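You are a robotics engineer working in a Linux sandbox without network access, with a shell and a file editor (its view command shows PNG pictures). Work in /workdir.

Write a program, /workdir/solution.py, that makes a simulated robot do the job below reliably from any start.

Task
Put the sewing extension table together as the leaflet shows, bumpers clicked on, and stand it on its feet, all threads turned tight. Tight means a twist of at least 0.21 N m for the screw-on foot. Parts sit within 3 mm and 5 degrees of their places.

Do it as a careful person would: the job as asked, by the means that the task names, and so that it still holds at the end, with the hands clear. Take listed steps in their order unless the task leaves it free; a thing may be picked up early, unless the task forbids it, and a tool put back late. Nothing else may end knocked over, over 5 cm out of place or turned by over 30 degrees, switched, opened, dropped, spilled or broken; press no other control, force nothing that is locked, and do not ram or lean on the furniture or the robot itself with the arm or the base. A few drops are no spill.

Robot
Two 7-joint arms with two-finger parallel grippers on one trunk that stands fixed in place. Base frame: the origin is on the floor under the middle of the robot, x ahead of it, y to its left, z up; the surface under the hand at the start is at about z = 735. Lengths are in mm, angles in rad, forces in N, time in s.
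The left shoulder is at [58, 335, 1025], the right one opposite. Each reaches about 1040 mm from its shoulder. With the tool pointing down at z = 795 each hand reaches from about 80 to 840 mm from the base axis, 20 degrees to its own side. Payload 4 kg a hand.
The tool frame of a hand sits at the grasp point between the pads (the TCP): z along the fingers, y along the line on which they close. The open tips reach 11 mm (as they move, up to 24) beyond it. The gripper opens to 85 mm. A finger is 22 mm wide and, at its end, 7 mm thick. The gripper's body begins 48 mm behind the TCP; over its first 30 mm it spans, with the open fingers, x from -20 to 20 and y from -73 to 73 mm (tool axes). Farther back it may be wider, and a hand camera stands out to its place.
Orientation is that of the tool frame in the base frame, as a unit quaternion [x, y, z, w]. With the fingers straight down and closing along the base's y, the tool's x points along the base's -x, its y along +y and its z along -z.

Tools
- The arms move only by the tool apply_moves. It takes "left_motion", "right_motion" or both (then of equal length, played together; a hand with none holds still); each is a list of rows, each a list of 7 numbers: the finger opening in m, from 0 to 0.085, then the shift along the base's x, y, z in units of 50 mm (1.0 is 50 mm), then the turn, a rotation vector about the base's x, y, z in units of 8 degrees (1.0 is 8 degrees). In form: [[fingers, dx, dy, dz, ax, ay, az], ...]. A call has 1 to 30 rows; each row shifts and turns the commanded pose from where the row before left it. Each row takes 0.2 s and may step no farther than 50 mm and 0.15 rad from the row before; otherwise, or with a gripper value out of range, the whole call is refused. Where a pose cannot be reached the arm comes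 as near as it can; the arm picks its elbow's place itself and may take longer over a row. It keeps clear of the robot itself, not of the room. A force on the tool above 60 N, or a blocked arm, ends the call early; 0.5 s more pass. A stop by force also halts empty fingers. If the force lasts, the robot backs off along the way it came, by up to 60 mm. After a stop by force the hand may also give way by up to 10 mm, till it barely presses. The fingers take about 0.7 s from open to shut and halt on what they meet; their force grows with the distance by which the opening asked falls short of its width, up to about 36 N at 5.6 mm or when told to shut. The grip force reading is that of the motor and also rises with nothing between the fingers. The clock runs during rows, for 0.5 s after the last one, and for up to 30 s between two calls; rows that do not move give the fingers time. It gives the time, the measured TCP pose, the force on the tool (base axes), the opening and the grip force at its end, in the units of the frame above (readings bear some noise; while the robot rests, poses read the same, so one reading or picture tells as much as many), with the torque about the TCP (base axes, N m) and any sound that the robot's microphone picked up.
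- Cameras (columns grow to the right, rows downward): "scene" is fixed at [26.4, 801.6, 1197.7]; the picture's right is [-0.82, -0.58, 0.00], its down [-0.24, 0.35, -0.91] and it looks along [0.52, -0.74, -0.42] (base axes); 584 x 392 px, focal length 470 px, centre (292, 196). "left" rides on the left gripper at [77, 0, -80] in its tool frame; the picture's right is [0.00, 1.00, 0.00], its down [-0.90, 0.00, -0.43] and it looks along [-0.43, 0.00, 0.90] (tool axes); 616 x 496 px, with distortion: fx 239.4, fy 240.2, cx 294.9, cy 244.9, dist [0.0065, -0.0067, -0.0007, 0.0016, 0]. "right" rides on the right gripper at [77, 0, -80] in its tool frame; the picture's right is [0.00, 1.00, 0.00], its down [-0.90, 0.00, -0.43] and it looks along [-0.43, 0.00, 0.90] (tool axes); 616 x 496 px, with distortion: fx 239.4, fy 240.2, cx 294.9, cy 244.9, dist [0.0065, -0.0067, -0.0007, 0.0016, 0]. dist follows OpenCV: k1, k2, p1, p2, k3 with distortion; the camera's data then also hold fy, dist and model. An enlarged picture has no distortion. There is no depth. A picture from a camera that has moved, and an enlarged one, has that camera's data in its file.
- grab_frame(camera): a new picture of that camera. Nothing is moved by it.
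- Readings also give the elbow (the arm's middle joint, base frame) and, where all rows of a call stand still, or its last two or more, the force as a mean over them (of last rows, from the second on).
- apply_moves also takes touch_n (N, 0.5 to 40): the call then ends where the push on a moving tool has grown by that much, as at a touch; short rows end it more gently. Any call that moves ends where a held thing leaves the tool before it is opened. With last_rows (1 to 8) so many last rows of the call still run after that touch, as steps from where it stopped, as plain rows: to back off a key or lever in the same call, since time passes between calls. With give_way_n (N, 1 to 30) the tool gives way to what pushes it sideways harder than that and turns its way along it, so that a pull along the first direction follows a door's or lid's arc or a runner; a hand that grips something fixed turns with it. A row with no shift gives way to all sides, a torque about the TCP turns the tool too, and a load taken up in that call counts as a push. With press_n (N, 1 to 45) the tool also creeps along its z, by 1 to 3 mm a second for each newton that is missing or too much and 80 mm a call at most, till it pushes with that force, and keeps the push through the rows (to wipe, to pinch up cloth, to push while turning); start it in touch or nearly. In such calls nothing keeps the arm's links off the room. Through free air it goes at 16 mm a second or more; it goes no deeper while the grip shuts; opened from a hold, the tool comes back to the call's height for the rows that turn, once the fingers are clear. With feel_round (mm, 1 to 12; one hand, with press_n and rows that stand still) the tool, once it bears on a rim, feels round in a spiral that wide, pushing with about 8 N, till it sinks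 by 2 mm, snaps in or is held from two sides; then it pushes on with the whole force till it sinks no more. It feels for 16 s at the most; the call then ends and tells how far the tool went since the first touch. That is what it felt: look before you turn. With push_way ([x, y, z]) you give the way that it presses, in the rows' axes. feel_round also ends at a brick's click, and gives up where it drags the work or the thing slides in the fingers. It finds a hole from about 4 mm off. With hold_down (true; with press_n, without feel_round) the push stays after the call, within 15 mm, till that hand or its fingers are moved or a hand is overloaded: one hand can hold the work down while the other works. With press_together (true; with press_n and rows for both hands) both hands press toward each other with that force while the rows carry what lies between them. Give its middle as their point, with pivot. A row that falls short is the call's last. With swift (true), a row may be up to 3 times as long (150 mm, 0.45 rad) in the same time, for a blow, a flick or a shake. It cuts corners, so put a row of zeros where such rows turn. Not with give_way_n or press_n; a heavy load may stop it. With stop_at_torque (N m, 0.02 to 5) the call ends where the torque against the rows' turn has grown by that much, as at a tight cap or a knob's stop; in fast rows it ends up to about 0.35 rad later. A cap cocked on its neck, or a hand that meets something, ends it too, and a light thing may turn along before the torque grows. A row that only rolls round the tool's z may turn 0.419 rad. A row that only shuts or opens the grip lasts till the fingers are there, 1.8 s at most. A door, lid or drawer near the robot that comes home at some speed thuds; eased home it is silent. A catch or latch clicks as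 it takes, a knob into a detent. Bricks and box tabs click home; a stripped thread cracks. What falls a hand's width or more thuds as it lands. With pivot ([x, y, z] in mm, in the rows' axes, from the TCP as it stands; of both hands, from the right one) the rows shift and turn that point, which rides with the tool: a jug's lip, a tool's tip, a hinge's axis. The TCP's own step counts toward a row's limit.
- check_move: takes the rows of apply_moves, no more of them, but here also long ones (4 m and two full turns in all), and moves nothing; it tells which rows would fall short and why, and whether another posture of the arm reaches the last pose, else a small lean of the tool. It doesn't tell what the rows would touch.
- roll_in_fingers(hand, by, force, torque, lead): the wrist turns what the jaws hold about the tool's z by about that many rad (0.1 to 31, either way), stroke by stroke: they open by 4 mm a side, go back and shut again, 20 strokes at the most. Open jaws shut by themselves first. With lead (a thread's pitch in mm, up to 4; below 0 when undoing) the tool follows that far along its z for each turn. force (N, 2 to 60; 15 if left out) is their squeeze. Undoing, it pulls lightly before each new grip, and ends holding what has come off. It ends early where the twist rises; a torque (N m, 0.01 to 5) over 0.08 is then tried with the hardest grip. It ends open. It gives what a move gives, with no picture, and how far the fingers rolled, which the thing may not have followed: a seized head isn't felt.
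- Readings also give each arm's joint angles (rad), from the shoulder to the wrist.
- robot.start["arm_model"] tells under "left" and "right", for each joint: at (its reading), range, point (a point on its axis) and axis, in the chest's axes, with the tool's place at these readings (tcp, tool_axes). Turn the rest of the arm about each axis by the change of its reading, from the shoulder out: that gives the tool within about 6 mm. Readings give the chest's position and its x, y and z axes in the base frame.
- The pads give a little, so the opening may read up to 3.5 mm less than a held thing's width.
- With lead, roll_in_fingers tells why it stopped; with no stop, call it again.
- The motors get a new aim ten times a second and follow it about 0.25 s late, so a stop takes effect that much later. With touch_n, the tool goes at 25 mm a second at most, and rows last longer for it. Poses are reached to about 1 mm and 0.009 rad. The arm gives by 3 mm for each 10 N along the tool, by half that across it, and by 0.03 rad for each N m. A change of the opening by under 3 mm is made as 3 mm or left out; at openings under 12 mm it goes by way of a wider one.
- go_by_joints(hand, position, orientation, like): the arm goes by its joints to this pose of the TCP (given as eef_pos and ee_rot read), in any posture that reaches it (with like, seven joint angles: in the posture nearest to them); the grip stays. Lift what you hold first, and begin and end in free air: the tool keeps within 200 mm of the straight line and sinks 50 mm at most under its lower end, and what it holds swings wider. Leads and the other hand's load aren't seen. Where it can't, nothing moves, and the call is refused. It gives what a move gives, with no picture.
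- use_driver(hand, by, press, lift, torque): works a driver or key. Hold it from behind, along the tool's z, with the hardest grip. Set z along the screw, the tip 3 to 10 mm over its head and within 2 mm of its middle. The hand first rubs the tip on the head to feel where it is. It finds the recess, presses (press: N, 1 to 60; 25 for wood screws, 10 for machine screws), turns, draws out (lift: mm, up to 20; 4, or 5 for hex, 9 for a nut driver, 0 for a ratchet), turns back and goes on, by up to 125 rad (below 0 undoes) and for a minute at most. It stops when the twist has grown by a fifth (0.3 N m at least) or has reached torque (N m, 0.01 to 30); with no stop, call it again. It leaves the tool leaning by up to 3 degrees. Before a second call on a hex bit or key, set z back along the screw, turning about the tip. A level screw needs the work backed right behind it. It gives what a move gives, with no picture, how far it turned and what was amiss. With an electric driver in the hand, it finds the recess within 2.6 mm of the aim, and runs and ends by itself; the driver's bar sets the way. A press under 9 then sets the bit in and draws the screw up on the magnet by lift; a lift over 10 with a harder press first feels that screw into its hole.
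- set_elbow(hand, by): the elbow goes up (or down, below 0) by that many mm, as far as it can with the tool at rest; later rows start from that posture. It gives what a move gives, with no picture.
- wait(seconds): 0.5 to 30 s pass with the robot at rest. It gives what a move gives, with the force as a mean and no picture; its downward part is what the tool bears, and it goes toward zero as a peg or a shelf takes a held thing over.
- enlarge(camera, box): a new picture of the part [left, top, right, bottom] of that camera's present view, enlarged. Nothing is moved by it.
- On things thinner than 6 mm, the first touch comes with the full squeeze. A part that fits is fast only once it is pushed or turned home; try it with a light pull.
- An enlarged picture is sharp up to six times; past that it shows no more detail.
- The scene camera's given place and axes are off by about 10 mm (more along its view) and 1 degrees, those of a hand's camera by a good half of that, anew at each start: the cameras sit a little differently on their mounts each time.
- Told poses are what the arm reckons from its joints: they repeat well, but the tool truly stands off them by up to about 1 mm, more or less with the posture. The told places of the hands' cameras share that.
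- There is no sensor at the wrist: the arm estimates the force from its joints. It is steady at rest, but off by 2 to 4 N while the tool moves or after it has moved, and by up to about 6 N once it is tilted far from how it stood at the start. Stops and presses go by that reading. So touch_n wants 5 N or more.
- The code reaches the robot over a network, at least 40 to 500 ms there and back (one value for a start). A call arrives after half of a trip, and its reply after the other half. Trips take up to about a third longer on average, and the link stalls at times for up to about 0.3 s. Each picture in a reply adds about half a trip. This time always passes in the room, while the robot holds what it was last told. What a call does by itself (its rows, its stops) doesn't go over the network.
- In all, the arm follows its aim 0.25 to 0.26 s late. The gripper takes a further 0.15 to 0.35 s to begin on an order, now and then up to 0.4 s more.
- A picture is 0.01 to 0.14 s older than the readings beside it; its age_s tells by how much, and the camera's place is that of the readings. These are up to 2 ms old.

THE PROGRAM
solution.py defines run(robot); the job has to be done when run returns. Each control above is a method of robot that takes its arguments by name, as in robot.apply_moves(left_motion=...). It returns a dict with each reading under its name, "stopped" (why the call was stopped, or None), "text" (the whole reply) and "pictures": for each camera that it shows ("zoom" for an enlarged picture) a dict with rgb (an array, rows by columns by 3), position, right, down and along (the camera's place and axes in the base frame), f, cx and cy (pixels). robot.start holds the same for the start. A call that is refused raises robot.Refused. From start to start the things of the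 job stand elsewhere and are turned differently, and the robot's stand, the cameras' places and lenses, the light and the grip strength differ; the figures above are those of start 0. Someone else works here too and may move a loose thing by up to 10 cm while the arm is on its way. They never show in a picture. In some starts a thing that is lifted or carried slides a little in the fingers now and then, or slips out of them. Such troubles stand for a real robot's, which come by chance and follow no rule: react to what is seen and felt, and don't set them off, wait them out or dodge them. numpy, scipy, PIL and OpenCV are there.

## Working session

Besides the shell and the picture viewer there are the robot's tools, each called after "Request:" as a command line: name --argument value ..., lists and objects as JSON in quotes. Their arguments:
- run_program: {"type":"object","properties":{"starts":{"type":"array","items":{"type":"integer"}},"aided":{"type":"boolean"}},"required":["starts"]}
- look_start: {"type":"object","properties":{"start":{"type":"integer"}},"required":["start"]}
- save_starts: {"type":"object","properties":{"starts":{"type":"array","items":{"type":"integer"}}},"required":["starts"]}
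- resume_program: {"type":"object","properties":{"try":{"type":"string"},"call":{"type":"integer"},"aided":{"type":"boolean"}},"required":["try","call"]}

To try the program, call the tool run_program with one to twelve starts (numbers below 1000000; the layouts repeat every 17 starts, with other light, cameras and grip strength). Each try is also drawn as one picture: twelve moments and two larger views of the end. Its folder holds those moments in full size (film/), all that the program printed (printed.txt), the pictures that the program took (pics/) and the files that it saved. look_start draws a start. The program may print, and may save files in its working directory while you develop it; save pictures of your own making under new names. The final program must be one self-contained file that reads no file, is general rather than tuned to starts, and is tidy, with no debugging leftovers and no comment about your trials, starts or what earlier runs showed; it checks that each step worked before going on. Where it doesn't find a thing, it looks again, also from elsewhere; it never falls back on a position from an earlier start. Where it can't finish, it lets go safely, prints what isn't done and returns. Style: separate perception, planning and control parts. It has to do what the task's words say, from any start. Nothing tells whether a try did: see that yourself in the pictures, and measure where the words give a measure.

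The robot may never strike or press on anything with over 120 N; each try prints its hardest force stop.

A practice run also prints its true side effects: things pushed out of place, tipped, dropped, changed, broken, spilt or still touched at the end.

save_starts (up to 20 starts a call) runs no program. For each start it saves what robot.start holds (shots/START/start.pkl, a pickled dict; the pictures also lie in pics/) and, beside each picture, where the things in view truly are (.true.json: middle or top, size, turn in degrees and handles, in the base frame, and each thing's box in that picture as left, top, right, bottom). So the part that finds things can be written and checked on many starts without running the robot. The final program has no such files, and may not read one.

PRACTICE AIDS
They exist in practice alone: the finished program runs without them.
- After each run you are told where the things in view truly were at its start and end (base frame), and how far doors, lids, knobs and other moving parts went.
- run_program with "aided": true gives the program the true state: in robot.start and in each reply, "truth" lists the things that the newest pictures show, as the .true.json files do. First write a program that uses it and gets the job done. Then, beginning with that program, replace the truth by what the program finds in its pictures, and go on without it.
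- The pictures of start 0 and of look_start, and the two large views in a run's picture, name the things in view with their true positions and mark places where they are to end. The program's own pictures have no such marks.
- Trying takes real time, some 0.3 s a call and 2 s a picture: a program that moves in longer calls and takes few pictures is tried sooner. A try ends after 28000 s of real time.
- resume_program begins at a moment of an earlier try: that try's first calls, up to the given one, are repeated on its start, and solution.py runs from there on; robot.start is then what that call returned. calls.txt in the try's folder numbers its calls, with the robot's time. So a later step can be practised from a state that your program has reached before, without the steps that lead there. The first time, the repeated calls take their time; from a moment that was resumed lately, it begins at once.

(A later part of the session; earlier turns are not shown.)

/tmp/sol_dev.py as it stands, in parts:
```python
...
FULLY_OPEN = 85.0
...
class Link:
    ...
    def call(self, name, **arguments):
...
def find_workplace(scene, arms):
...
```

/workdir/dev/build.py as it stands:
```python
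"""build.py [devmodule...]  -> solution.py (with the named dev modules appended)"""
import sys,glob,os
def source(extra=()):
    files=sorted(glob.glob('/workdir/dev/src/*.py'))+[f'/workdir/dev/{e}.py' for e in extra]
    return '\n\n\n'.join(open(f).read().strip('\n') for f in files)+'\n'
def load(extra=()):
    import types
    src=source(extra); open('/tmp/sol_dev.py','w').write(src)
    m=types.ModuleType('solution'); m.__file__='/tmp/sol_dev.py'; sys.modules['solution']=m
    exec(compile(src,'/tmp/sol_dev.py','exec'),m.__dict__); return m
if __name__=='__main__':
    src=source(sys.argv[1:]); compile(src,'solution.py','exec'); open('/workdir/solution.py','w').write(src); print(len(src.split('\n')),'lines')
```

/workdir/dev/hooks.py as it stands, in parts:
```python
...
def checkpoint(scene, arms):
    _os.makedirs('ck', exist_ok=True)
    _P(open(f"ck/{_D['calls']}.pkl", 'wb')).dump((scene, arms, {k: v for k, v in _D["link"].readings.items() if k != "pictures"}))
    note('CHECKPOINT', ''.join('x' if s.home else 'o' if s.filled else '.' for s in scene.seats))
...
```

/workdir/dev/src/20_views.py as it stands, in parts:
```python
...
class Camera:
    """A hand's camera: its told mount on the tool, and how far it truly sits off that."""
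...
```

Request:
run_program --starts '[204,205,208,209,211,212,213,217,219,220]'

```text
start 204: the program ran to its end; ended at 2098 s after 889 calls; force stops 0; side effects: none; picture: runs/027_start204/film.png
truly, at the start (base frame, mm): extension table top middle [530.0, 50.0, 778.0], turned -90.0 degrees; table brace middle [711.0, 239.0, 745.0], turned -84.0 degrees; table brace middle [530.0, -155.0, 748.0], turned 1.0 degrees; table leg middle [555.0, 341.0, 767.0], turned 58.0 degrees; table leg middle [450.0, -229.0, 767.0], turned -110.0 degrees; table leg middle [473.0, 247.0, 767.0], turned 11.0 degrees; table leg middle [398.0, -301.0, 767.0], turned 149.0 degrees; red bumper middle [394.0, 473.0, 743.0], turned 176.0 degrees; red bumper middle [542.0, -326.0, 752.0], turned 128.0 degrees; screw-on foot middle [377.0, 367.0, 753.0], turned 148.0 degrees; screw-on foot middle [489.0, -389.0, 744.0], turned 76.0 degrees; screw-on foot middle [672.0, 410.0, 753.0], turned 88.0 degrees; screw-on foot middle [709.0, -134.0, 750.0], turned 46.0 degrees; assembly board middle [530.0, 50.0, 739.0], turned -90.0 degrees
truly, at the end (base frame, mm): extension table top middle [505.0, 296.0, 788.0], turned -179.0 degrees; table brace middle [504.0, 381.0, 812.0], turned 1.0 degrees; table leg middle [632.0, 212.0, 785.0], turned -12.0 degrees; table leg middle [380.0, 380.0, 785.0], turned 179.0 degrees; table leg middle [382.0, 209.0, 785.0], turned -57.0 degrees; red bumper middle [467.0, 323.0, 807.0], turned 12.0 degrees; screw-on foot middle [631.0, 212.0, 753.0], turned -163.0 degrees; screw-on foot middle [381.0, 210.0, 753.0], turned 168.0 degrees; screw-on foot middle [379.0, 380.0, 753.0], turned 135.0 degrees
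Trying again: the fingers missed the bumper.
Done: the table is put together and stands on its feet.

start 205: the program ran to its end; ended at 2282 s after 987 calls; force stops 0; side effects: none; picture: runs/027_start205/film.png
truly, at the start (base frame, mm): extension table top middle [533.0, 55.0, 778.0], turned -91.0 degrees; table brace middle [535.0, 260.0, 748.0], turned -2.0 degrees; table brace middle [531.0, -150.0, 748.0], turned 0.0 degrees; table leg middle [703.0, 125.0, 767.0], turned 151.0 degrees; table leg middle [433.0, -278.0, 767.0], turned 67.0 degrees; table leg middle [687.0, 317.0, 767.0], turned 141.0 degrees; table leg middle [636.0, -326.0, 767.0], turned 124.0 degrees; red bumper middle [353.0, 267.0, 744.0], turned -89.0 degrees; red bumper middle [538.0, -343.0, 752.0], turned -131.0 degrees; screw-on foot middle [494.0, 407.0, 753.0], turned 62.0 degrees; screw-on foot middle [569.0, -246.0, 753.0], turned 109.0 degrees; screw-on foot middle [685.0, 483.0, 744.0], turned 23.0 degrees; screw-on foot middle [585.0, -383.0, 744.0], turned -177.0 degrees; assembly board middle [533.0, 55.0, 739.0], turned -91.0 degrees; leaflet middle [854.0, 50.0, 868.0], turned -88.0 degrees
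truly, at the end (base frame, mm): extension table top middle [512.0, 244.0, 788.0], turned -179.0 degrees; table brace middle [512.0, 330.0, 812.0], turned -180.0 degrees; table leg middle [638.0, 160.0, 785.0], turned -135.0 degrees; table leg middle [387.0, 329.0, 785.0], turned 4.0 degrees; table leg middle [637.0, 331.0, 785.0], turned -35.0 degrees; table leg middle [387.0, 158.0, 785.0], turned -39.0 degrees; red bumper middle [474.0, 216.0, 807.0], turned -124.0 degrees; screw-on foot middle [636.0, 331.0, 753.0], turned -80.0 degrees; screw-on foot middle [388.0, 158.0, 753.0], turned 33.0 degrees; screw-on foot middle [638.0, 161.0, 753.0], turned 6.0 degrees; screw-on foot middle [386.0, 328.0, 753.0], turned 76.0 degrees
Trying again: the brace slid in the fingers.
Trying again: the fingers missed the foot.
Trying again: the foot slid in the fingers.
Done: the table is put together and stands on its feet.

start 208: the program ran to its end; ended at 2001 s after 1088 calls; force stops 0; side effects: none; picture: runs/027_start208/film.png
truly, at the start (base frame, mm): extension table top middle [490.0, 94.0, 778.0], turned -91.0 degrees; table brace middle [494.0, 299.0, 748.0], turned -2.0 degrees; table brace middle [486.0, -111.0, 748.0], turned 0.0 degrees; table leg middle [545.0, 463.0, 767.0], turned -78.0 degrees; table leg middle [346.0, -24.0, 767.0], turned 142.0 degrees; table leg middle [492.0, 445.0, 767.0], turned -37.0 degrees; table leg middle [502.0, -184.0, 767.0], turned 139.0 degrees; red bumper middle [349.0, 158.0, 752.0], turned -144.0 degrees; red bumper middle [630.0, 7.0, 752.0], turned -172.0 degrees; screw-on foot middle [434.0, 541.0, 744.0], turned 73.0 degrees; screw-on foot middle [338.0, -167.0, 753.0], turned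 -115.0 degrees; screw-on foot middle [378.0, 431.0, 753.0], turned -134.0 degrees; screw-on foot middle [375.0, -255.0, 753.0], turned 101.0 degrees; assembly board middle [490.0, 94.0, 739.0], turned -91.0 degrees; leaflet middle [816.0, 168.0, 868.0], turned -84.0 degrees
truly, at the end (base frame, mm): extension table top middle [490.0, 95.0, 778.0], turned -91.0 degrees; table brace middle [575.0, 93.0, 754.0], turned 89.0 degrees; table brace middle [416.0, 86.0, 785.0], turned -88.0 degrees; table leg middle [545.0, 463.0, 767.0], turned -78.0 degrees; table leg middle [347.0, -24.0, 767.0], turned 142.0 degrees; table leg middle [492.0, 445.0, 767.0], turned -37.0 degrees; table leg middle [502.0, -184.0, 767.0], turned 139.0 degrees; red bumper middle [461.0, 57.0, 758.0], turned 126.0 degrees; red bumper middle [517.0, 56.0, 758.0], turned 158.0 degrees; screw-on foot middle [434.0, 541.0, 744.0], turned 73.0 degrees; screw-on foot middle [338.0, -167.0, 753.0], turned -115.0 degrees; screw-on foot middle [378.0, 431.0, 753.0], turned -134.0 degrees; screw-on foot middle [375.0, -255.0, 753.0], turned 101.0 degrees
Trying again: the right hand was stopped on its way: stopped (right hand): the held thing left the tool; the commanded pose is now the measured one.
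Trying again: no brace was found that a hand can take.
Trying again: no brace was found that a hand can take.
Trying again: no brace was found that a hand can take.
Trying again: no brace was found that a hand can take.
Trying again: no brace was found that a hand can take.
Trying again: no brace was found that a hand can take.
Trying again: no brace was found that a hand can take.
Trying again: no brace was found that a hand can take.
Trying again: no brace was found that a hand can take.
Trying again: no brace was found that a hand can take.
Trying again: no brace was found that a hand can take.
Trying again: no brace was found that a hand can take.
Trying again: no brace was found that a hand can take.
Trying again: no brace was found that a hand can take.
Trying again: no brace was found that a hand can take.
Trying again: no brace was found that a hand can take.
Trying again: no brace was found that a hand can take.
Trying again: no brace was found that a hand can take.
Trying again: no brace was found that a hand can take.
Trying again: no brace was found that a hand can take.
Trying again: no brace was found that a hand can take.
Trying again: no brace was found that a hand can take.
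Trying again: no brace was found that a hand can take.
Trying again: no brace was found that a hand can take.
Trying again: no brace was found that a hand can take.
Trying again: no brace was found that a hand can take.
Trying again: no brace was found that a hand can take.
Trying again: no brace was found that a hand can take.
Trying again: no brace was found that a hand can take.
Trying again: no brace was found that a hand can take.
Giving up: too many setbacks, the last being that no brace was found that a hand can take.
Not done: a brace is not fitted; a leg is not fitted; a leg is not fitted; a leg is not fitted; a leg is not fitted; a foot is not fitted; a foot is not fitted; a foot is not fitted; a foot is not fitted; the table does not stand on its feet.

start 209: the program ran to its end; ended at 1760 s after 829 calls; force stops 0; side effects: none; picture: runs/027_start209/film.png
truly, at the start (base frame, mm): extension table top middle [506.0, 54.0, 778.0], turned 0.0 degrees; table brace middle [480.0, 305.0, 748.0], turned -1.0 degrees; table brace middle [480.0, -105.0, 748.0], turned 1.0 degrees; table leg middle [586.0, 521.0, 758.0], turned -70.0 degrees; table leg middle [478.0, -289.0, 767.0], turned -128.0 degrees; table leg middle [630.0, 470.0, 767.0], turned -4.0 degrees; table leg middle [599.0, -339.0, 758.0], turned -100.0 degrees; red bumper middle [606.0, 367.0, 752.0], turned 176.0 degrees; red bumper middle [494.0, -160.0, 752.0], turned -148.0 degrees; screw-on foot middle [647.0, 216.0, 753.0], turned -103.0 degrees; screw-on foot middle [608.0, -240.0, 753.0], turned -73.0 degrees; screw-on foot middle [303.0, 201.0, 750.0], turned 109.0 degrees; screw-on foot middle [658.0, -164.0, 750.0], turned -128.0 degrees; assembly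 board middle [480.0, 100.0, 739.0], turned -90.0 degrees; leaflet middle [865.0, 176.0, 868.0], turned -103.0 degrees
truly, at the end (base frame, mm): extension table top middle [506.0, 346.0, 788.0], turned -1.0 degrees; table brace middle [505.0, 261.0, 812.0], turned 179.0 degrees; table leg middle [381.0, 263.0, 785.0], turned 54.0 degrees; table leg middle [382.0, 433.0, 785.0], turned 173.0 degrees; table leg middle [631.0, 259.0, 785.0], turned 108.0 degrees; table leg middle [633.0, 429.0, 785.0], turned -7.0 degrees; red bumper middle [544.0, 317.0, 807.0], turned -146.0 degrees; screw-on foot middle [630.0, 259.0, 753.0], turned -19.0 degrees; screw-on foot middle [382.0, 432.0, 753.0], turned -138.0 degrees; screw-on foot middle [632.0, 429.0, 753.0], turned 15.0 degrees; screw-on foot middle [380.0, 262.0, 753.0], turned -165.0 degrees
Done: the table is put together and stands on its feet.

start 211: the program ran to its end; ended at 2017 s after 891 calls; force stops 0; side effects: none; picture: runs/027_start211/film.png
truly, at the start (base frame, mm): extension table top middle [400.0, 101.0, 778.0], turned -18.0 degrees; table brace middle [387.0, 290.0, 748.0], turned 0.0 degrees; table brace middle [392.0, -120.0, 748.0], turned 2.0 degrees; table leg middle [400.0, 336.0, 767.0], turned 28.0 degrees; table leg middle [523.0, -219.0, 767.0], turned 67.0 degrees; table leg middle [340.0, 353.0, 767.0], turned 74.0 degrees; table leg middle [358.0, -167.0, 767.0], turned -173.0 degrees; red bumper middle [246.0, 441.0, 752.0], turned 127.0 degrees; red bumper middle [525.0, -273.0, 752.0], turned 42.0 degrees; screw-on foot middle [531.0, 494.0, 750.0], turned 91.0 degrees; screw-on foot middle [388.0, -325.0, 749.0], turned 29.0 degrees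; screw-on foot middle [360.0, 408.0, 753.0], turned 14.0 degrees; screw-on foot middle [266.0, -232.0, 753.0], turned 116.0 degrees; assembly board middle [389.0, 85.0, 739.0], turned -89.0 degrees; leaflet middle [742.0, -22.0, 868.0], turned -95.0 degrees
truly, at the end (base frame, mm): extension table top middle [369.0, 325.0, 788.0], turned 1.0 degrees; table brace middle [371.0, 240.0, 812.0], turned 1.0 degrees; table leg middle [495.0, 242.0, 785.0], turned -30.0 degrees; table leg middle [246.0, 238.0, 785.0], turned -68.0 degrees; table leg middle [493.0, 412.0, 785.0], turned -39.0 degrees; table leg middle [242.0, 408.0, 785.0], turned -126.0 degrees; screw-on foot middle [243.0, 408.0, 753.0], turned -104.0 degrees; screw-on foot middle [246.0, 238.0, 753.0], turned 105.0 degrees; screw-on foot middle [496.0, 243.0, 753.0], turned -115.0 degrees; screw-on foot middle [493.0, 413.0, 753.0], turned -18.0 degrees
Done: the table is put together and stands on its feet.

start 212: the program ran to its end; ended at 2040 s after 941 calls; force stops 0; side effects: none; picture: runs/027_start212/film.png
truly, at the start (base frame, mm): extension table top middle [460.0, 43.0, 778.0], turned 180.0 degrees; table brace middle [378.0, 304.0, 748.0], turned -1.0 degrees; table brace middle [380.0, -106.0, 748.0], turned 1.0 degrees; table leg middle [332.0, 416.0, 767.0], turned 5.0 degrees; table leg middle [478.0, -276.0, 767.0], turned 2.0 degrees; table leg middle [400.0, 254.0, 767.0], turned 46.0 degrees; table leg middle [260.0, -199.0, 767.0], turned -3.0 degrees; red bumper middle [289.0, 447.0, 752.0], turned 85.0 degrees; red bumper middle [326.0, -165.0, 752.0], turned 63.0 degrees; screw-on foot middle [446.0, 492.0, 753.0], turned 87.0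 degrees; screw-on foot middle [536.0, -268.0, 753.0], turned -61.0 degrees; screw-on foot middle [512.0, 533.0, 744.0], turned 119.0 degrees; screw-on foot middle [315.0, -334.0, 744.0], turned 29.0 degrees; assembly board middle [379.0, 99.0, 739.0], turned -90.0 degrees; leaflet middle [746.0, 137.0, 868.0], turned -87.0 degrees
truly, at the end (base frame, mm): extension table top middle [397.0, 287.0, 788.0], turned 180.0 degrees; table brace middle [397.0, 372.0, 812.0], turned 0.0 degrees; table leg middle [521.0, 201.0, 785.0], turned 25.0 degrees; table leg middle [271.0, 202.0, 785.0], turned -121.0 degrees; table leg middle [273.0, 372.0, 785.0], turned -57.0 degrees; screw-on foot middle [521.0, 201.0, 753.0], turned -127.0 degrees; screw-on foot middle [271.0, 203.0, 753.0], turned 17.0 degrees; screw-on foot middle [272.0, 373.0, 753.0], turned -177.0 degrees
Trying again: the fingers met something on their way to the brace.
Trying again: the foot slid in the fingers.
Done: the table is put together and stands on its feet.

start 213: the program ran to its end; ended at 1960 s after 843 calls; force stops 0; side effects: none; picture: runs/027_start213/film.png
truly, at the start (base frame, mm): extension table top middle [391.0, 140.0, 778.0], turned -88.0 degrees; table brace middle [253.0, 468.0, 748.0], turned -86.0 degrees; table brace middle [397.0, -65.0, 748.0], turned 3.0 degrees; table leg middle [466.0, 538.0, 767.0], turned 48.0 degrees; table leg middle [530.0, 109.0, 767.0], turned 155.0 degrees; table leg middle [580.0, 521.0, 745.0], turned 87.0 degrees; table leg middle [529.0, 14.0, 767.0], turned 180.0 degrees; red bumper middle [221.0, 215.0, 752.0], turned 74.0 degrees; red bumper middle [346.0, -321.0, 743.0], turned 16.0 degrees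; screw-on foot middle [548.0, 472.0, 753.0], turned -87.0 degrees; screw-on foot middle [333.0, -207.0, 753.0], turned 67.0 degrees; screw-on foot middle [482.0, 401.0, 753.0], turned 64.0 degrees; screw-on foot middle [525.0, -126.0, 753.0], turned -96.0 degrees; assembly board middle [391.0, 140.0, 739.0], turned -88.0 degrees; leaflet middle [720.0, 74.0, 868.0], turned -81.0 degrees
truly, at the end (base frame, mm): extension table top middle [381.0, 331.0, 788.0], turned -178.0 degrees; table brace middle [378.0, 416.0, 812.0], turned -178.0 degrees; table leg middle [503.0, 421.0, 785.0], turned 74.0 degrees; table leg middle [254.0, 411.0, 785.0], turned -55.0 degrees; table leg middle [510.0, 251.0, 785.0], turned -66.0 degrees; table leg middle [259.0, 241.0, 785.0], turned -116.0 degrees; screw-on foot middle [259.0, 242.0, 753.0], turned 106.0 degrees; screw-on foot middle [253.0, 411.0, 753.0], turned -146.0 degrees; screw-on foot middle [503.0, 420.0, 753.0], turned -78.0 degrees; screw-on foot middle [509.0, 251.0, 753.0], turned -133.0 degrees
Done: the table is put together and stands on its feet.

start 217: the program ran to its end; ended at 1896 s after 861 calls; force stops 0; side effects: none; picture: runs/027_start217/film.png
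truly, at the start (base frame, mm): extension table top middle [596.0, 105.0, 778.0], turned 81.0 degrees; table brace middle [367.0, 467.0, 748.0], turned -87.0 degrees; table brace middle [368.0, 23.0, 748.0], turned 92.0 degrees; table leg middle [589.0, 345.0, 767.0], turned 168.0 degrees; table leg middle [586.0, -245.0, 767.0], turned 60.0 degrees; table leg middle [479.0, 522.0, 767.0], turned -98.0 degrees; table leg middle [603.0, -169.0, 767.0], turned 80.0 degrees; red bumper middle [709.0, 325.0, 744.0], turned 88.0 degrees; red bumper middle [533.0, -237.0, 752.0], turned 24.0 degrees; screw-on foot middle [377.0, 232.0, 753.0], turned -136.0 degrees; screw-on foot middle [660.0, -247.0, 753.0], turned 98.0 degrees; screw-on foot middle [669.0, 412.0, 753.0], turned 76.0 degrees; screw-on foot middle [554.0, -169.0, 753.0], turned 81.0 degrees; assembly board middle [530.0, 150.0, 739.0], turned -90.0 degrees; leaflet middle [908.0, 167.0, 868.0], turned -101.0 degrees
truly, at the end (base frame, mm): extension table top middle [543.0, 392.0, 788.0], turned 1.0 degrees; table brace middle [545.0, 308.0, 812.0], turned 1.0 degrees; table leg middle [666.0, 480.0, 785.0], turned -41.0 degrees; table leg middle [416.0, 474.0, 785.0], turned -53.0 degrees; table leg middle [670.0, 309.0, 785.0], turned -149.0 degrees; table leg middle [420.0, 304.0, 785.0], turned -14.0 degrees; screw-on foot middle [670.0, 309.0, 753.0], turned 52.0 degrees; screw-on foot middle [420.0, 305.0, 753.0], turned 156.0 degrees; screw-on foot middle [667.0, 479.0, 753.0], turned -115.0 degrees; screw-on foot middle [417.0, 475.0, 753.0], turned 76.0 degrees
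Done: the table is put together and stands on its feet.

start 219: the program ran to its end; ended at 1890 s after 845 calls; force stops 0; side effects: none; picture: runs/027_start219/film.png
truly, at the start (base frame, mm): extension table top middle [541.0, -38.0, 778.0], turned -91.0 degrees; table brace middle [544.0, 167.0, 748.0], turned -2.0 degrees; table brace middle [494.0, -249.0, 748.0], turned 7.0 degrees; table leg middle [551.0, 246.0, 767.0], turned 177.0 degrees; table leg middle [703.0, -351.0, 767.0], turned -152.0 degrees; table leg middle [705.0, 102.0, 767.0], turned 35.0 degrees; table leg middle [393.0, -324.0, 767.0], turned 23.0 degrees; red bumper middle [590.0, 281.0, 752.0], turned 98.0 degrees; red bumper middle [668.0, -245.0, 752.0], turned 105.0 degrees; screw-on foot middle [366.0, 113.0, 750.0], turned 113.0 degrees; screw-on foot middle [391.0, -182.0, 753.0], turned 32.0 degrees; screw-on foot middle [438.0, 323.0, 753.0], turned 70.0 degrees; screw-on foot middle [458.0, -402.0, 753.0], turned -52.0 degrees; assembly board middle [541.0, -38.0, 739.0], turned -91.0 degrees; leaflet middle [861.0, -61.0, 868.0], turned -92.0 degrees
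truly, at the end (base frame, mm): extension table top middle [565.0, 241.0, 788.0], turned -2.0 degrees; table brace middle [562.0, 156.0, 812.0], turned 178.0 degrees; table leg middle [692.0, 323.0, 785.0], turned 82.0 degrees; table leg middle [437.0, 160.0, 785.0], turned -68.0 degrees; table leg middle [687.0, 152.0, 785.0], turned -129.0 degrees; red bumper middle [602.0, 212.0, 807.0], turned 178.0 degrees; screw-on foot middle [437.0, 159.0, 753.0], turned 75.0 degrees; screw-on foot middle [692.0, 322.0, 753.0], turned -1.0 degrees; screw-on foot middle [687.0, 152.0, 753.0], turned 168.0 degrees
Done: the table is put together and stands on its feet.

start 220: the program ran to its end; ended at 1767 s after 863 calls; force stops 0; side effects: none; picture: runs/027_start220/film.png
truly, at the start (base frame, mm): extension table top middle [439.0, 57.0, 778.0], turned -90.0 degrees; table brace middle [440.0, 262.0, 748.0], turned -1.0 degrees; table brace middle [596.0, -14.0, 748.0], turned -98.0 degrees; table leg middle [484.0, 387.0, 767.0], turned -40.0 degrees; table leg middle [578.0, -201.0, 767.0], turned -172.0 degrees; table leg middle [605.0, 301.0, 767.0], turned -115.0 degrees; table leg middle [344.0, -182.0, 767.0], turned -120.0 degrees; red bumper middle [605.0, 454.0, 752.0], turned 59.0 degrees; red bumper middle [352.0, -293.0, 752.0], turned -118.0 degrees; screw-on foot middle [545.0, 340.0, 753.0], turned 144.0 degrees; screw-on foot middle [614.0, -307.0, 750.0], turned 28.0 degrees; screw-on foot middle [273.0, 173.0, 753.0], turned 36.0 degrees; screw-on foot middle [399.0, -332.0, 753.0], turned 136.0 degrees; assembly board middle [439.0, 57.0, 739.0], turned -90.0 degrees; leaflet middle [797.0, 16.0, 868.0], turned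 -76.0 degrees
truly, at the end (base frame, mm): extension table top middle [420.0, 245.0, 788.0], turned 180.0 degrees; table brace middle [420.0, 330.0, 812.0], turned -1.0 degrees; table leg middle [294.0, 160.0, 785.0], turned -90.0 degrees; table leg middle [295.0, 331.0, 785.0], turned -113.0 degrees; table leg middle [544.0, 159.0, 785.0], turned 159.0 degrees; table leg middle [545.0, 329.0, 785.0], turned 179.0 degrees; red bumper middle [382.0, 217.0, 807.0], turned -123.0 degrees; screw-on foot middle [546.0, 329.0, 753.0], turned 170.0 degrees; screw-on foot middle [545.0, 159.0, 753.0], turned 33.0 degrees; screw-on foot middle [295.0, 161.0, 753.0], turned 162.0 degrees; screw-on foot middle [296.0, 331.0, 753.0], turned 125.0 degrees
Done: the table is put together and stands on its feet.
```

```bash
cd /workdir
cp solution.py dev/final_027.py; ls runs/027_start208 runs/027_start208/film; ls runs/027_start208/pics | wc -l; ls runs/027_start208/pics | head -8; sed -n '150,215p' runs/027_start208/calls.txt | awk '{printf "%s:%s ", $1, $4}'
```

```text
runs/027_start208:
calls.txt
film
film.png
pics
printed.txt
solution.py

runs/027_start208/film:
00_0s.png
01_57s.png
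02_107s.png
03_206s.png
04_298s.png
05_491s.png
06_680s.png
07_992s.png
08_1171s.png
09_1441s.png
10_1686s.png
11_2001s.png
886
000_left.json
000_left.png
000_right.json
000_right.png
000_scene.json
000_scene.png
006_left.json
006_left.png
150:apply_moves 151:grab_frame 152:apply_moves 153:grab_frame 154:apply_moves 155:grab_frame 156:grab_frame 157:apply_moves 158:apply_moves 159:apply_moves 160:apply_moves 161:apply_moves 162:grab_frame 163:go_by_joints 164:go_by_joints 165:apply_moves 166:go_by_joints 167:grab_frame 168:apply_moves 169:grab_frame 170:apply_moves 171:grab_frame 172:apply_moves 173:apply_moves 174:grab_frame 175:apply_moves 176:grab_frame 177:apply_moves 178:go_by_joints 179:wait 180:apply_moves 181:apply_moves 182:go_by_joints 183:go_by_joints 184:grab_frame 185:go_by_joints 186:grab_frame 187:go_by_joints 188:grab_frame 189:go_by_joints 190:grab_frame 191:go_by_joints 192:grab_frame 193:go_by_joints 194:grab_frame 195:go_by_joints 196:go_by_joints 197:grab_frame 198:go_by_joints 199:grab_frame 200:go_by_joints 201:grab_frame 202:go_by_joints 203:grab_frame 204:go_by_joints 205:grab_frame 206:go_by_joints 207:grab_frame 208:go_by_joints 209:go_by_joints 210:wait 211:apply_moves 212:apply_moves 213:go_by_joints 214:grab_frame 215:go_by_joints 
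```

View /workdir/runs/027_start208/film.png

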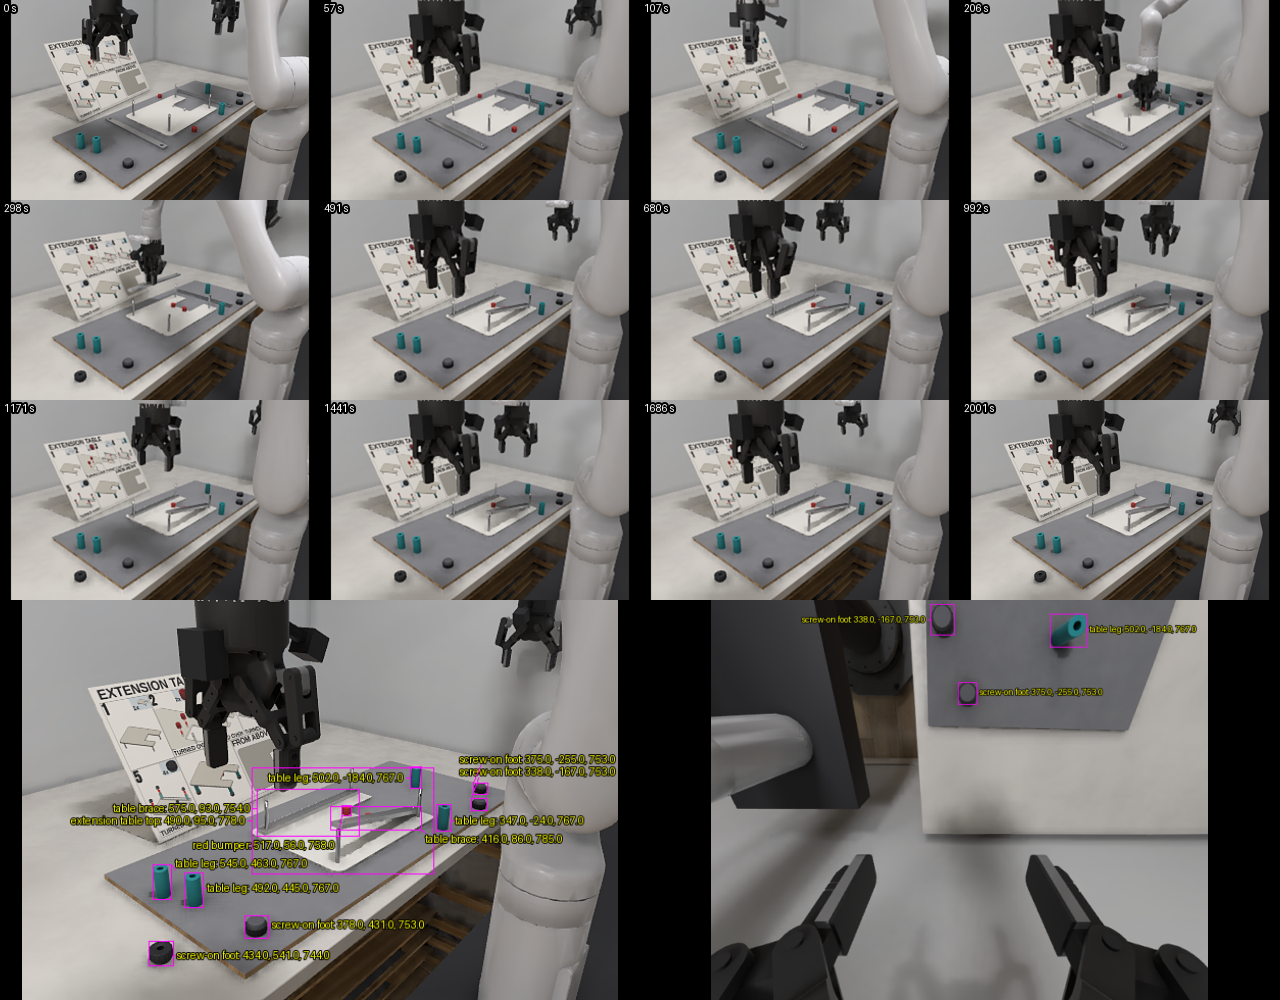

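```bash
cd /workdir; cat tools/montage.py | head -20; P=runs/027_start208/pics; ls $P | grep png | sed -n '/^18[4-9]\|^19\|^20[0-9]/p' | tr '\n' ' '; python3 tools/montage.py view/v.png 3 0.85 $P/188_left.png $P/190_left.png $P/192_left.png $P/203_right.png $P/205_right.png $P/207_right.png; sed -n '/^class Shape/,$p' dev/src/22_fitting.py | head -5; cat dev/src/22_fitting.py
```

```text
import sys,cv2,numpy as np
def montage(ims,cols,out,labels=None,scale=1.0):
    ims=[cv2.imread(i) if isinstance(i,str) else i for i in ims]
    if scale!=1: ims=[cv2.resize(i,None,fx=scale,fy=scale,interpolation=cv2.INTER_AREA if scale<1 else cv2.INTER_CUBIC) for i in ims]
    h=max(i.shape[0] for i in ims);w=max(i.shape[1] for i in ims)
    rows=(len(ims)+cols-1)//cols
    M=np.zeros((rows*h,cols*w,3),np.uint8)
    for k,i in enumerate(ims):
        if i.ndim==2: i=cv2.cvtColor(i,cv2.COLOR_GRAY2BGR)
        r,c=divmod(k,cols)
        M[r*h:r*h+i.shape[0],c*w:c*w+i.shape[1]]=i
        if labels: cv2.putText(M,str(labels[k]),(c*w+4,r*h+16),cv2.FONT_HERSHEY_SIMPLEX,0.55,(0,255,255),1,cv2.LINE_AA)
    cv2.imwrite(out,M)
if __name__=='__main__':
    out=sys.argv[1];cols=int(sys.argv[2]);sc=float(sys.argv[3]);f=sys.argv[4:]
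    montage(f,cols,out,[x[-28:] for x in f],sc)
184_left.png 190_left.png 196_right.png 198_right.png 200_right.png 204_right.png 206_right.png # ======================================================================================
# Perception: fitting shapes to the edges in pictures
# ======================================================================================

FREE, FIXED = 1e3, 1e-6
PROPPED = (5, 5, 5, 0.3, 0.3, FIXED)
ON_A_FLOOR = (FREE, FREE, FIXED, FIXED, FIXED, 1)
LEAST_CONTRAST = {"light": 0.04, "dark": 0.08, "red": 0.1, "teal": 0.07}


def straight_edges(corners, step, trim):
    """Points and outward normals round an anticlockwise polygon, its corners left out."""
    corners = np.column_stack([corners, np.zeros(len(corners))])
    points, outward = [], []
    for a, b in zip(corners, np.roll(corners, -1, axis=0)):
        run = spread(trim, length(b - a) - trim, step)
        points += list(a + run[:, None] * unit(b - a))
        outward += [np.cross(unit(b - a), Z)] * len(run)
    return np.array(points), np.array(outward)


def rectangle(x, y):
    return [(-x, -y), (x, -y), (x, y), (-x, y)]


@dataclass
class Slab:
    """A flat shape, known by the outline of the face that is turned to the camera."""

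    points: np.ndarray
    outward: np.ndarray
    faces: tuple
    tint: str
    signed: bool        # whether it always has more of its tint than what lies round it
    with_walls: bool    # whether edges count that have their wall in view

    def edges(self, eye):
        """Points on the edges that show from the eye, their directions and outward normals."""
        return self.on_face(eye, self.with_walls | (np.sum((eye - self.points) * self.outward, axis=1) < 0))

    def on_face(self, eye, keep):
        face = max(self.faces) if eye[2] > np.mean(self.faces) else min(self.faces)
        return self.points[keep] + face * Z, np.cross(Z, self.outward[keep]), self.outward[keep]


class NearEdges(Slab):
    """The edges of a flat shape's face that have their wall in view, but only just."""

    def edges(self, eye):
        wall = np.ptp(self.faces) * np.sum(unit(eye - self.points) * self.outward, axis=1)
        return self.on_face(eye, (0 < wall) & (wall < 2.5))


@dataclass
class Turned:
    """A round shape made of cylinders on one axis, known by its silhouette."""

    solids: list
    tint: str
    signed: bool = True

    def edges(self, eye):
        found, ring = [], circle(40)
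        for solid in self.solids:
            radius, _, half = solid.half
            pieces = []
            for end in (-1, 1):
                rim = solid.pose.p + radius * ring + end * half * Z
                wall_shows = np.sum((eye - rim) * ring, axis=1) > 0
                keep = wall_shows != (end * (eye - rim)[:, 2] > 0)
                pieces.append(np.stack([rim, np.cross(Z, ring), ring + end * Z], axis=1)[keep])
            if length(level(eye)) > radius:
                aside = np.arccos(radius / length(level(eye)))
                count = int(2 * half * length(level(unit(eye))) / 2)
                heights = (np.arange(count) + 0.5) * 2 * half / max(count, 1) - half
                for normal in heading(np.arctan2(eye[1], eye[0]) + np.array([-aside, aside])):
                    side = solid.pose.p + radius * normal + heights[:, None] * Z
                    pieces.append(np.stack(np.broadcast_arrays(side, Z, normal), axis=1))
            pieces = np.vstack(pieces)
            others = [other for other in self.solids if other is not solid]
            found.append(pieces[~hidden(others, eye, eye + 2 * (pieces[:, 0] - eye), 0)])
        return np.vstack(found).transpose(1, 0, 2)


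def brace_shape():
    points, outward = straight_edges(rectangle(140, 11), 4, 3)
    holes = [x * X + BRACE_HOLE_RADIUS * circle(16) for x in BRACE_HOLES]
    return Slab(np.vstack([points] + holes), np.vstack([outward] + [-circle(16)] * 2), (-4, 4), "light", False, True)


TOP_OUTLINE = [(-150, -110), (150, -110), (150, -45), (50, -45), (50, 45), (150, 45), (150, 110), (-150, 110)]
TOP_SHAPE = Slab(*straight_edges(TOP_OUTLINE, 4, 16), (-PLATE, 0), "light", True, False)
BOARD_SHAPE = Slab(*straight_edges(rectangle(*BOARD_HALF), 10, 8), (-BOARD_THICKNESS, 0), "dark", True, False)
SHAPES = {kind: brace_shape() if kind is BRACE else Turned(kind.solids, kind.tint) for kind in KINDS}


@dataclass
class Sightings:
    """Edges that were found in one view: each is a plane through the camera's centre."""

    view: View
    points: np.ndarray      # on the shape, in its frame
    planes: np.ndarray      # normals, in the camera's frame
    contrast: np.ndarray    # in units of the least that counts
    grain: np.ndarray
    sought: int
    swells: bool            # whether blur may have made the whole outline a pixel wider or narrower
    play: float = 0.0       # how far the edges may truly lie from where the shape has them

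    def misses(self, pose):
        misses = np.sum(self.view.pose.take(pose.put(self.points)) * self.planes, axis=1)
        if self.swells and len(misses):
            misses -= np.clip(np.mean(np.percentile(misses, (25, 50, 75))), -self.grain, self.grain)
        return misses


def sight_edges(shape, pose, view, reach, screens):
    """Looks for the shape's edges within `reach` of where its pose puts them."""
    eye = view.pose.p
    local, along, outward = shape.edges(pose.take(eye))
    points = pose.put(local)
    if len(points) == 0:
        return None
    shows = view.sees(points)
    shows[shows] = ~hidden(screens, eye, points[shows] + 2 * unit(eye - points[shows]), 1.0)
    if shows.sum() < 5:
        return None
    local, points, along, outward = local[shows], points[shows], along[shows] @ pose.R.T, outward[shows] @ pose.R.T
    pixels, grain = view.project(points), view.grain(points)
    tangent = unit(view.project(points + 0.1 * along) - pixels)
    normal = tangent[:, ::-1] * (1, -1)
    normal *= np.sign(np.sum((view.project(points + 0.1 * outward) - pixels) * normal, axis=1))[:, None]

    step, counts = np.maximum(reach / grain / 8, 0.6), np.arange(-13, 14)
    width = np.clip(1 / grain, 1, 4)[:, None, None] * np.array([-1, -0.5, 0, 0.5, 1])
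    grid = (pixels[:, None, None] + normal[:, None, None] * (step[:, None] * counts)[..., None, None]
            + tangent[:, None, None] * width[..., None])
    profile = view.sample(shape.tint, grid).mean(axis=-1)
    slope = -5 * ndimage.gaussian_filter1d(profile, 1.4, axis=1, order=1)[:, 2:-2]
    slope = slope if shape.signed else abs(slope)
    before, here, after, counts = slope[:, :-2], slope[:, 1:-1], slope[:, 2:], counts[3:-3]
    nearness = np.exp(-(counts * step[:, None] / np.maximum(reach / grain, 2)[:, None]) ** 2)
    merit = np.sqrt(np.maximum(here, 0)) * nearness * (here >= before) * (here > after)
    best = np.arange(len(merit)), merit.argmax(axis=1)
    before, here, after = before[best], here[best], after[best]
    offset = counts[best[1]] + 0.5 * (before - after) / np.minimum(before - 2 * here + after, -1e-9)
    good = (merit[best] > 0) & (here > LEAST_CONTRAST[shape.tint])
    found = (pixels + normal * (offset * step)[:, None])[good]
    planes = unit(np.cross(view.lens.rays(found), view.lens.rays(found + normal[good, ::-1] * (1, -1))))
    contrast = here[good] / LEAST_CONTRAST[shape.tint]
    return Sightings(view, local[good], planes, contrast, grain[good], len(points), isinstance(shape, Turned))


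class Assembly:
    """The top in a given attitude, known by its outline and by the legs and bumpers that are on it."""

    PLAY = {LEG: 0.7, BUMPER: 0.3}

    def __init__(self, scene, attitude):
        parts = scene.fitted()
        upper = placed(scene.upper_solids(), attitude)
        self.pieces = [(TOP_SHAPE, attitude, upper, 0.0), (NearEdges(**vars(TOP_SHAPE)), attitude, upper, 0.3)]
        for part in parts:
            if part.kind in self.PLAY:
                others = TOP_SOLIDS + [solid for other in parts if other is not part for solid in other.solids()]
                self.pieces.append((SHAPES[part.kind], attitude @ part.pose, placed(others, attitude),
                                    self.PLAY[part.kind]))

    def sight(self, pose, view, reach, screens):
        for shape, place, others, play in self.pieces:
            found = sight_edges(shape, pose @ place, view, reach, list(screens) + placed(others, pose))
            if found:
                found.points, found.play = place.put(found.points), play
                yield found


def sight(shape, pose, views, reach, screens):
    if isinstance(shape, Assembly):
        return [found for view in views for found in shape.sight(pose, view, reach, screens)]
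    return [found for found in (sight_edges(shape, pose, view, reach, screens) for view in views) if found]


@dataclass
class Fit:
    pose: Pose
    match: float = 0.0      # the share of the edges in view that were found where the pose puts them
    contrast: float = 0.0   # their mean contrast, in units of the least that counts
    count: int = 0
    doubt: float = FREE     # how loosely the edges pin down the shape's middle


def fit_shape(shape, guess, views, reaches, freedom, screens=(), camera=None):
    """Moves a shape from a guess until its edges lie on those in the pictures.

    `freedom` is how far it may shift and turn along its own axes. A camera that is given has its
    mounting error fitted too.
    """
    stiffness = np.diag(np.r_[freedom, [8, 8, 8, 0.03, 0.03, 0.03] if camera else []] ** -2.0)
    change = np.r_[np.zeros(6), np.r_[camera.error.p, turn_of(camera.error.R)] if camera else []]
    pose = guess
    for reach in reaches:
        sightings = sight(shape, pose, views, reach, screens)
        if not sightings:
            return Fit(pose)
        for _ in range(3):
            normal, pull = stiffness.copy(), -stiffness @ change
            for s in sightings:
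                eye, points, misses = s.view.pose, pose.put(s.points), s.misses(pose)
                planes = s.planes @ eye.R.T
                slopes = [planes @ guess.R, np.cross(points - pose.p, planes) @ guess.R]
                if camera:
                    slopes += [-s.planes, -np.cross(eye.take(points), s.planes)]
                slopes = np.hstack(slopes)
                weights = 0.1 / (np.maximum(reach / 5, 0.08 + 0.25 * s.grain + s.play) ** 2 + misses ** 2)
                normal += slopes.T @ (slopes * weights[:, None])
                pull -= slopes.T @ (weights * misses)
            change += np.linalg.solve(normal, pull)
            pose = guess @ Pose(change[:3], turn(change[3:6]))
            if camera:
                camera.error = Pose(change[6:9], turn(change[9:]))
    near = [abs(s.misses(pose)) < 0.45 + 0.5 * s.grain + s.play for s in sightings]
    count, sought = sum(n.sum() for n in near), sum(s.sought for s in sightings)
    contrast = sum(np.sqrt(s.contrast[n]).sum() for s, n in zip(sightings, near))
    doubt = np.sqrt(np.linalg.eigvalsh(np.linalg.inv(normal)[:3, :3]).max())
    return Fit(pose, count / sought, (contrast / sought) ** 2, int(count), doubt)[ WARN:0@0.009] global loadsave.cpp:275 findDecoder imread_('runs/027_start208/pics/188_left.png'): can't open/read file: check file path/integrity
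[ WARN:0@0.018] global loadsave.cpp:275 findDecoder imread_('runs/027_start208/pics/192_left.png'): can't open/read file: check file path/integrity
[ WARN:0@0.018] global loadsave.cpp:275 findDecoder imread_('runs/027_start208/pics/203_right.png'): can't open/read file: check file path/integrity
[ WARN:0@0.018] global loadsave.cpp:275 findDecoder imread_('runs/027_start208/pics/205_right.png'): can't open/read file: check file path/integrity
[ WARN:0@0.018] global loadsave.cpp:275 findDecoder imread_('runs/027_start208/pics/207_right.png'): can't open/read file: check file path/integrity
Traceback (most recent call last):
  File "/workdir/tools/montage.py", line 16, in <module>
    montage(f,cols,out,[x[-28:] for x in f],sc)
    ~~~~~~~^^^^^^^^^^^^^^^^^^^^^^^^^^^^^^^^^^^^
  File "/workdir/tools/montage.py", line 4, in montage
    if scale!=1: ims=[cv2.resize(i,None,fx=scale,fy=scale,interpolation=cv2.INTER_AREA if scale<1 else cv2.INTER_CUBIC) for i in ims]
                      ~~~~~~~~~~^^^^^^^^^^^^^^^^^^^^^^^^^^^^^^^^^^^^^^^^^^^^^^^^^^^^^^^^^^^^^^^^^^^^^^^^^^^^^^^^^^^^^^^
cv2.error: OpenCV(4.12.0) /io/opencv/modules/imgproc/src/resize.cpp:4208: error: (-215:Assertion failed) !ssize.empty() in function 'resize'
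```

View /workdir/view/v.png

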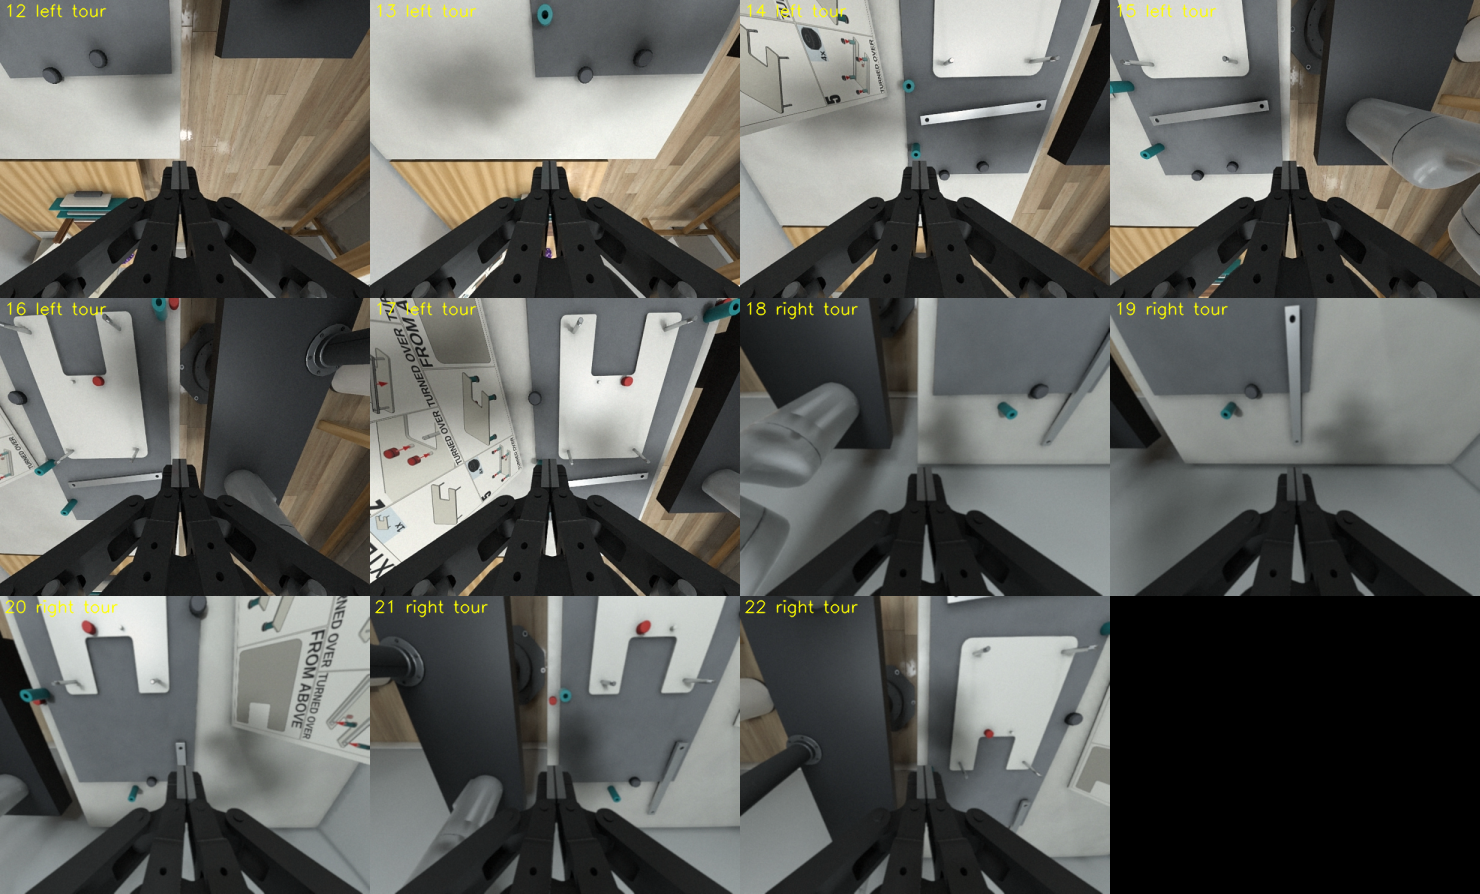

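```bash
cd /workdir; cat > dev/do_refind.py <<'E'
L = arms[0].link
for arm in arms:
    arm.load = None
    arm.asked_opening = min(arm.opening, FULLY_OPEN)
    arm.camera = Camera(L.call('grab_frame', camera=arm.side)['pictures'][arm.side], arm.pose)
for i in (0, 1): scene.seats[i].filled = scene.seats[i].home = True
scene.seats[3].filled = True
scene.held = []
find_workplace(scene, arms)
checkpoint(scene, arms)
E
c=$(ls runs/020_start123/ck | sort -n | head -1 | cut -d. -f1); mkdir -p runs/027_start208/ck; cp runs/020_start123/ck/$c.pkl runs/027_start208/ck/181.pkl; echo '{"try":"027_start208","call":181,"do":"/workdir/dev/do_refind.py"}' > dev/resume.json; python3 dev/build.py hooks; sed -n '/^class View/,$p' dev/src/20_views.py
```

```text
2861 lines
class View:
    """One picture, with the place of its camera and the pixels that the hands leave free."""

    def __init__(self, picture, camera, opening, other_hand):
        self.rgb, self.lens, self.camera = picture["rgb"], Lens(picture), camera
        self.told, self.opening, self.other_hand = told_pose(picture), opening, other_hand
        self.channels = {}

    @property
    def pose(self):
        return self.told @ self.camera.error

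    @property
    def tool(self):
        return self.told @ self.camera.mount.inverse()

    def project(self, points):
        return self.lens.project(self.pose.take(points))

    def grain(self, points):
        """The width of a pixel at these points."""
        return np.maximum(self.pose.take(points)[..., 2], 1) / self.lens.focal[0]

    def channel(self, name):
        """A one-channel picture in which things of the named tint have high values."""
        if name not in self.channels:
            self.channels[name] = self.free_pixels() if name == "free" else self.tinted(name)
        return self.channels[name]

    def tinted(self, name):
        red, green, blue = cv2.split(self.rgb.astype(np.float32) / self.camera.white)
        grey = (red + green + blue) / 3
        if name == "red":
            return (red - np.maximum(green, blue)) / (grey + 25)
        if name == "teal":
            return (np.minimum(green, blue) - red) / (grey + 12)
        if name == "dark":
            return -np.log(grey + 10)
        return grey / 100

    def free_pixels(self):
        mask = np.ones(self.lens.size[::-1], np.uint8)
        for tool, opening in ((self.tool, self.opening), self.other_hand):
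            hand = self.pose.inverse() @ tool
            for patch in hand_patches(round(opening)):
                points = hand.put(patch)
                points = points[length(points[:, :2]) < 4 * points[:, 2]]
                if len(points) > 2:
                    cv2.fillConvexPoly(mask, cv2.convexHull(np.int32(self.lens.project(points).round())), 0)
        margin = 3 + 2 * int(self.lens.focal[0] / 150)
        return cv2.erode(mask, np.ones((margin, margin), np.uint8), borderValue=0).astype(np.float32)

    def sample(self, name, pixels):
        grid = np.clip(pixels, -9, 9999).astype(np.float32).reshape(len(pixels), -1, 2)
        border = cv2.BORDER_CONSTANT if name == "free" else cv2.BORDER_REPLICATE
        values = cv2.remap(self.channel(name), grid, None, cv2.INTER_LINEAR, borderMode=border)
        return values.reshape(pixels.shape[:-1])

    def read(self, name, points):
        return self.sample(name, self.project(points))

    def sees(self, points):
        return self.read("free", points) > 0.99
```

Request:
resume_program --try "027_start208" --call 181

```text
start 208: the program ran to its end; ended at 494 s after 66 calls; force stops 0; side effects: none; picture: runs/028_start208/film.png
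truly, at the start (base frame, mm): extension table top middle [490.0, 94.0, 778.0], turned -91.0 degrees; table brace middle [494.0, 299.0, 748.0], turned -2.0 degrees; table brace middle [486.0, -111.0, 748.0], turned 0.0 degrees; table leg middle [545.0, 463.0, 767.0], turned -78.0 degrees; table leg middle [346.0, -24.0, 767.0], turned 142.0 degrees; table leg middle [492.0, 445.0, 767.0], turned -37.0 degrees; table leg middle [502.0, -184.0, 767.0], turned 139.0 degrees; red bumper middle [349.0, 158.0, 752.0], turned -144.0 degrees; red bumper middle [630.0, 7.0, 752.0], turned -172.0 degrees; screw-on foot middle [434.0, 541.0, 744.0], turned 73.0 degrees; screw-on foot middle [338.0, -167.0, 753.0], turned -115.0 degrees; screw-on foot middle [378.0, 431.0, 753.0], turned -134.0 degrees; screw-on foot middle [375.0, -255.0, 753.0], turned 101.0 degrees; assembly board middle [490.0, 94.0, 739.0], turned -91.0 degrees; leaflet middle [816.0, 168.0, 868.0], turned -84.0 degrees
truly, at the end (base frame, mm): extension table top middle [490.0, 95.0, 778.0], turned -91.0 degrees; table brace middle [575.0, 93.0, 754.0], turned 89.0 degrees; table brace middle [416.0, 86.0, 785.0], turned -88.0 degrees; table leg middle [545.0, 463.0, 767.0], turned -78.0 degrees; table leg middle [347.0, -24.0, 767.0], turned 142.0 degrees; table leg middle [492.0, 445.0, 767.0], turned -37.0 degrees; table leg middle [502.0, -184.0, 767.0], turned 139.0 degrees; red bumper middle [461.0, 57.0, 758.0], turned 126.0 degrees; red bumper middle [517.0, 56.0, 758.0], turned 158.0 degrees; screw-on foot middle [434.0, 541.0, 744.0], turned 73.0 degrees; screw-on foot middle [338.0, -167.0, 753.0], turned -115.0 degrees; screw-on foot middle [378.0, 431.0, 753.0], turned -134.0 degrees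; screw-on foot middle [375.0, -255.0, 753.0], turned 101.0 degrees
```

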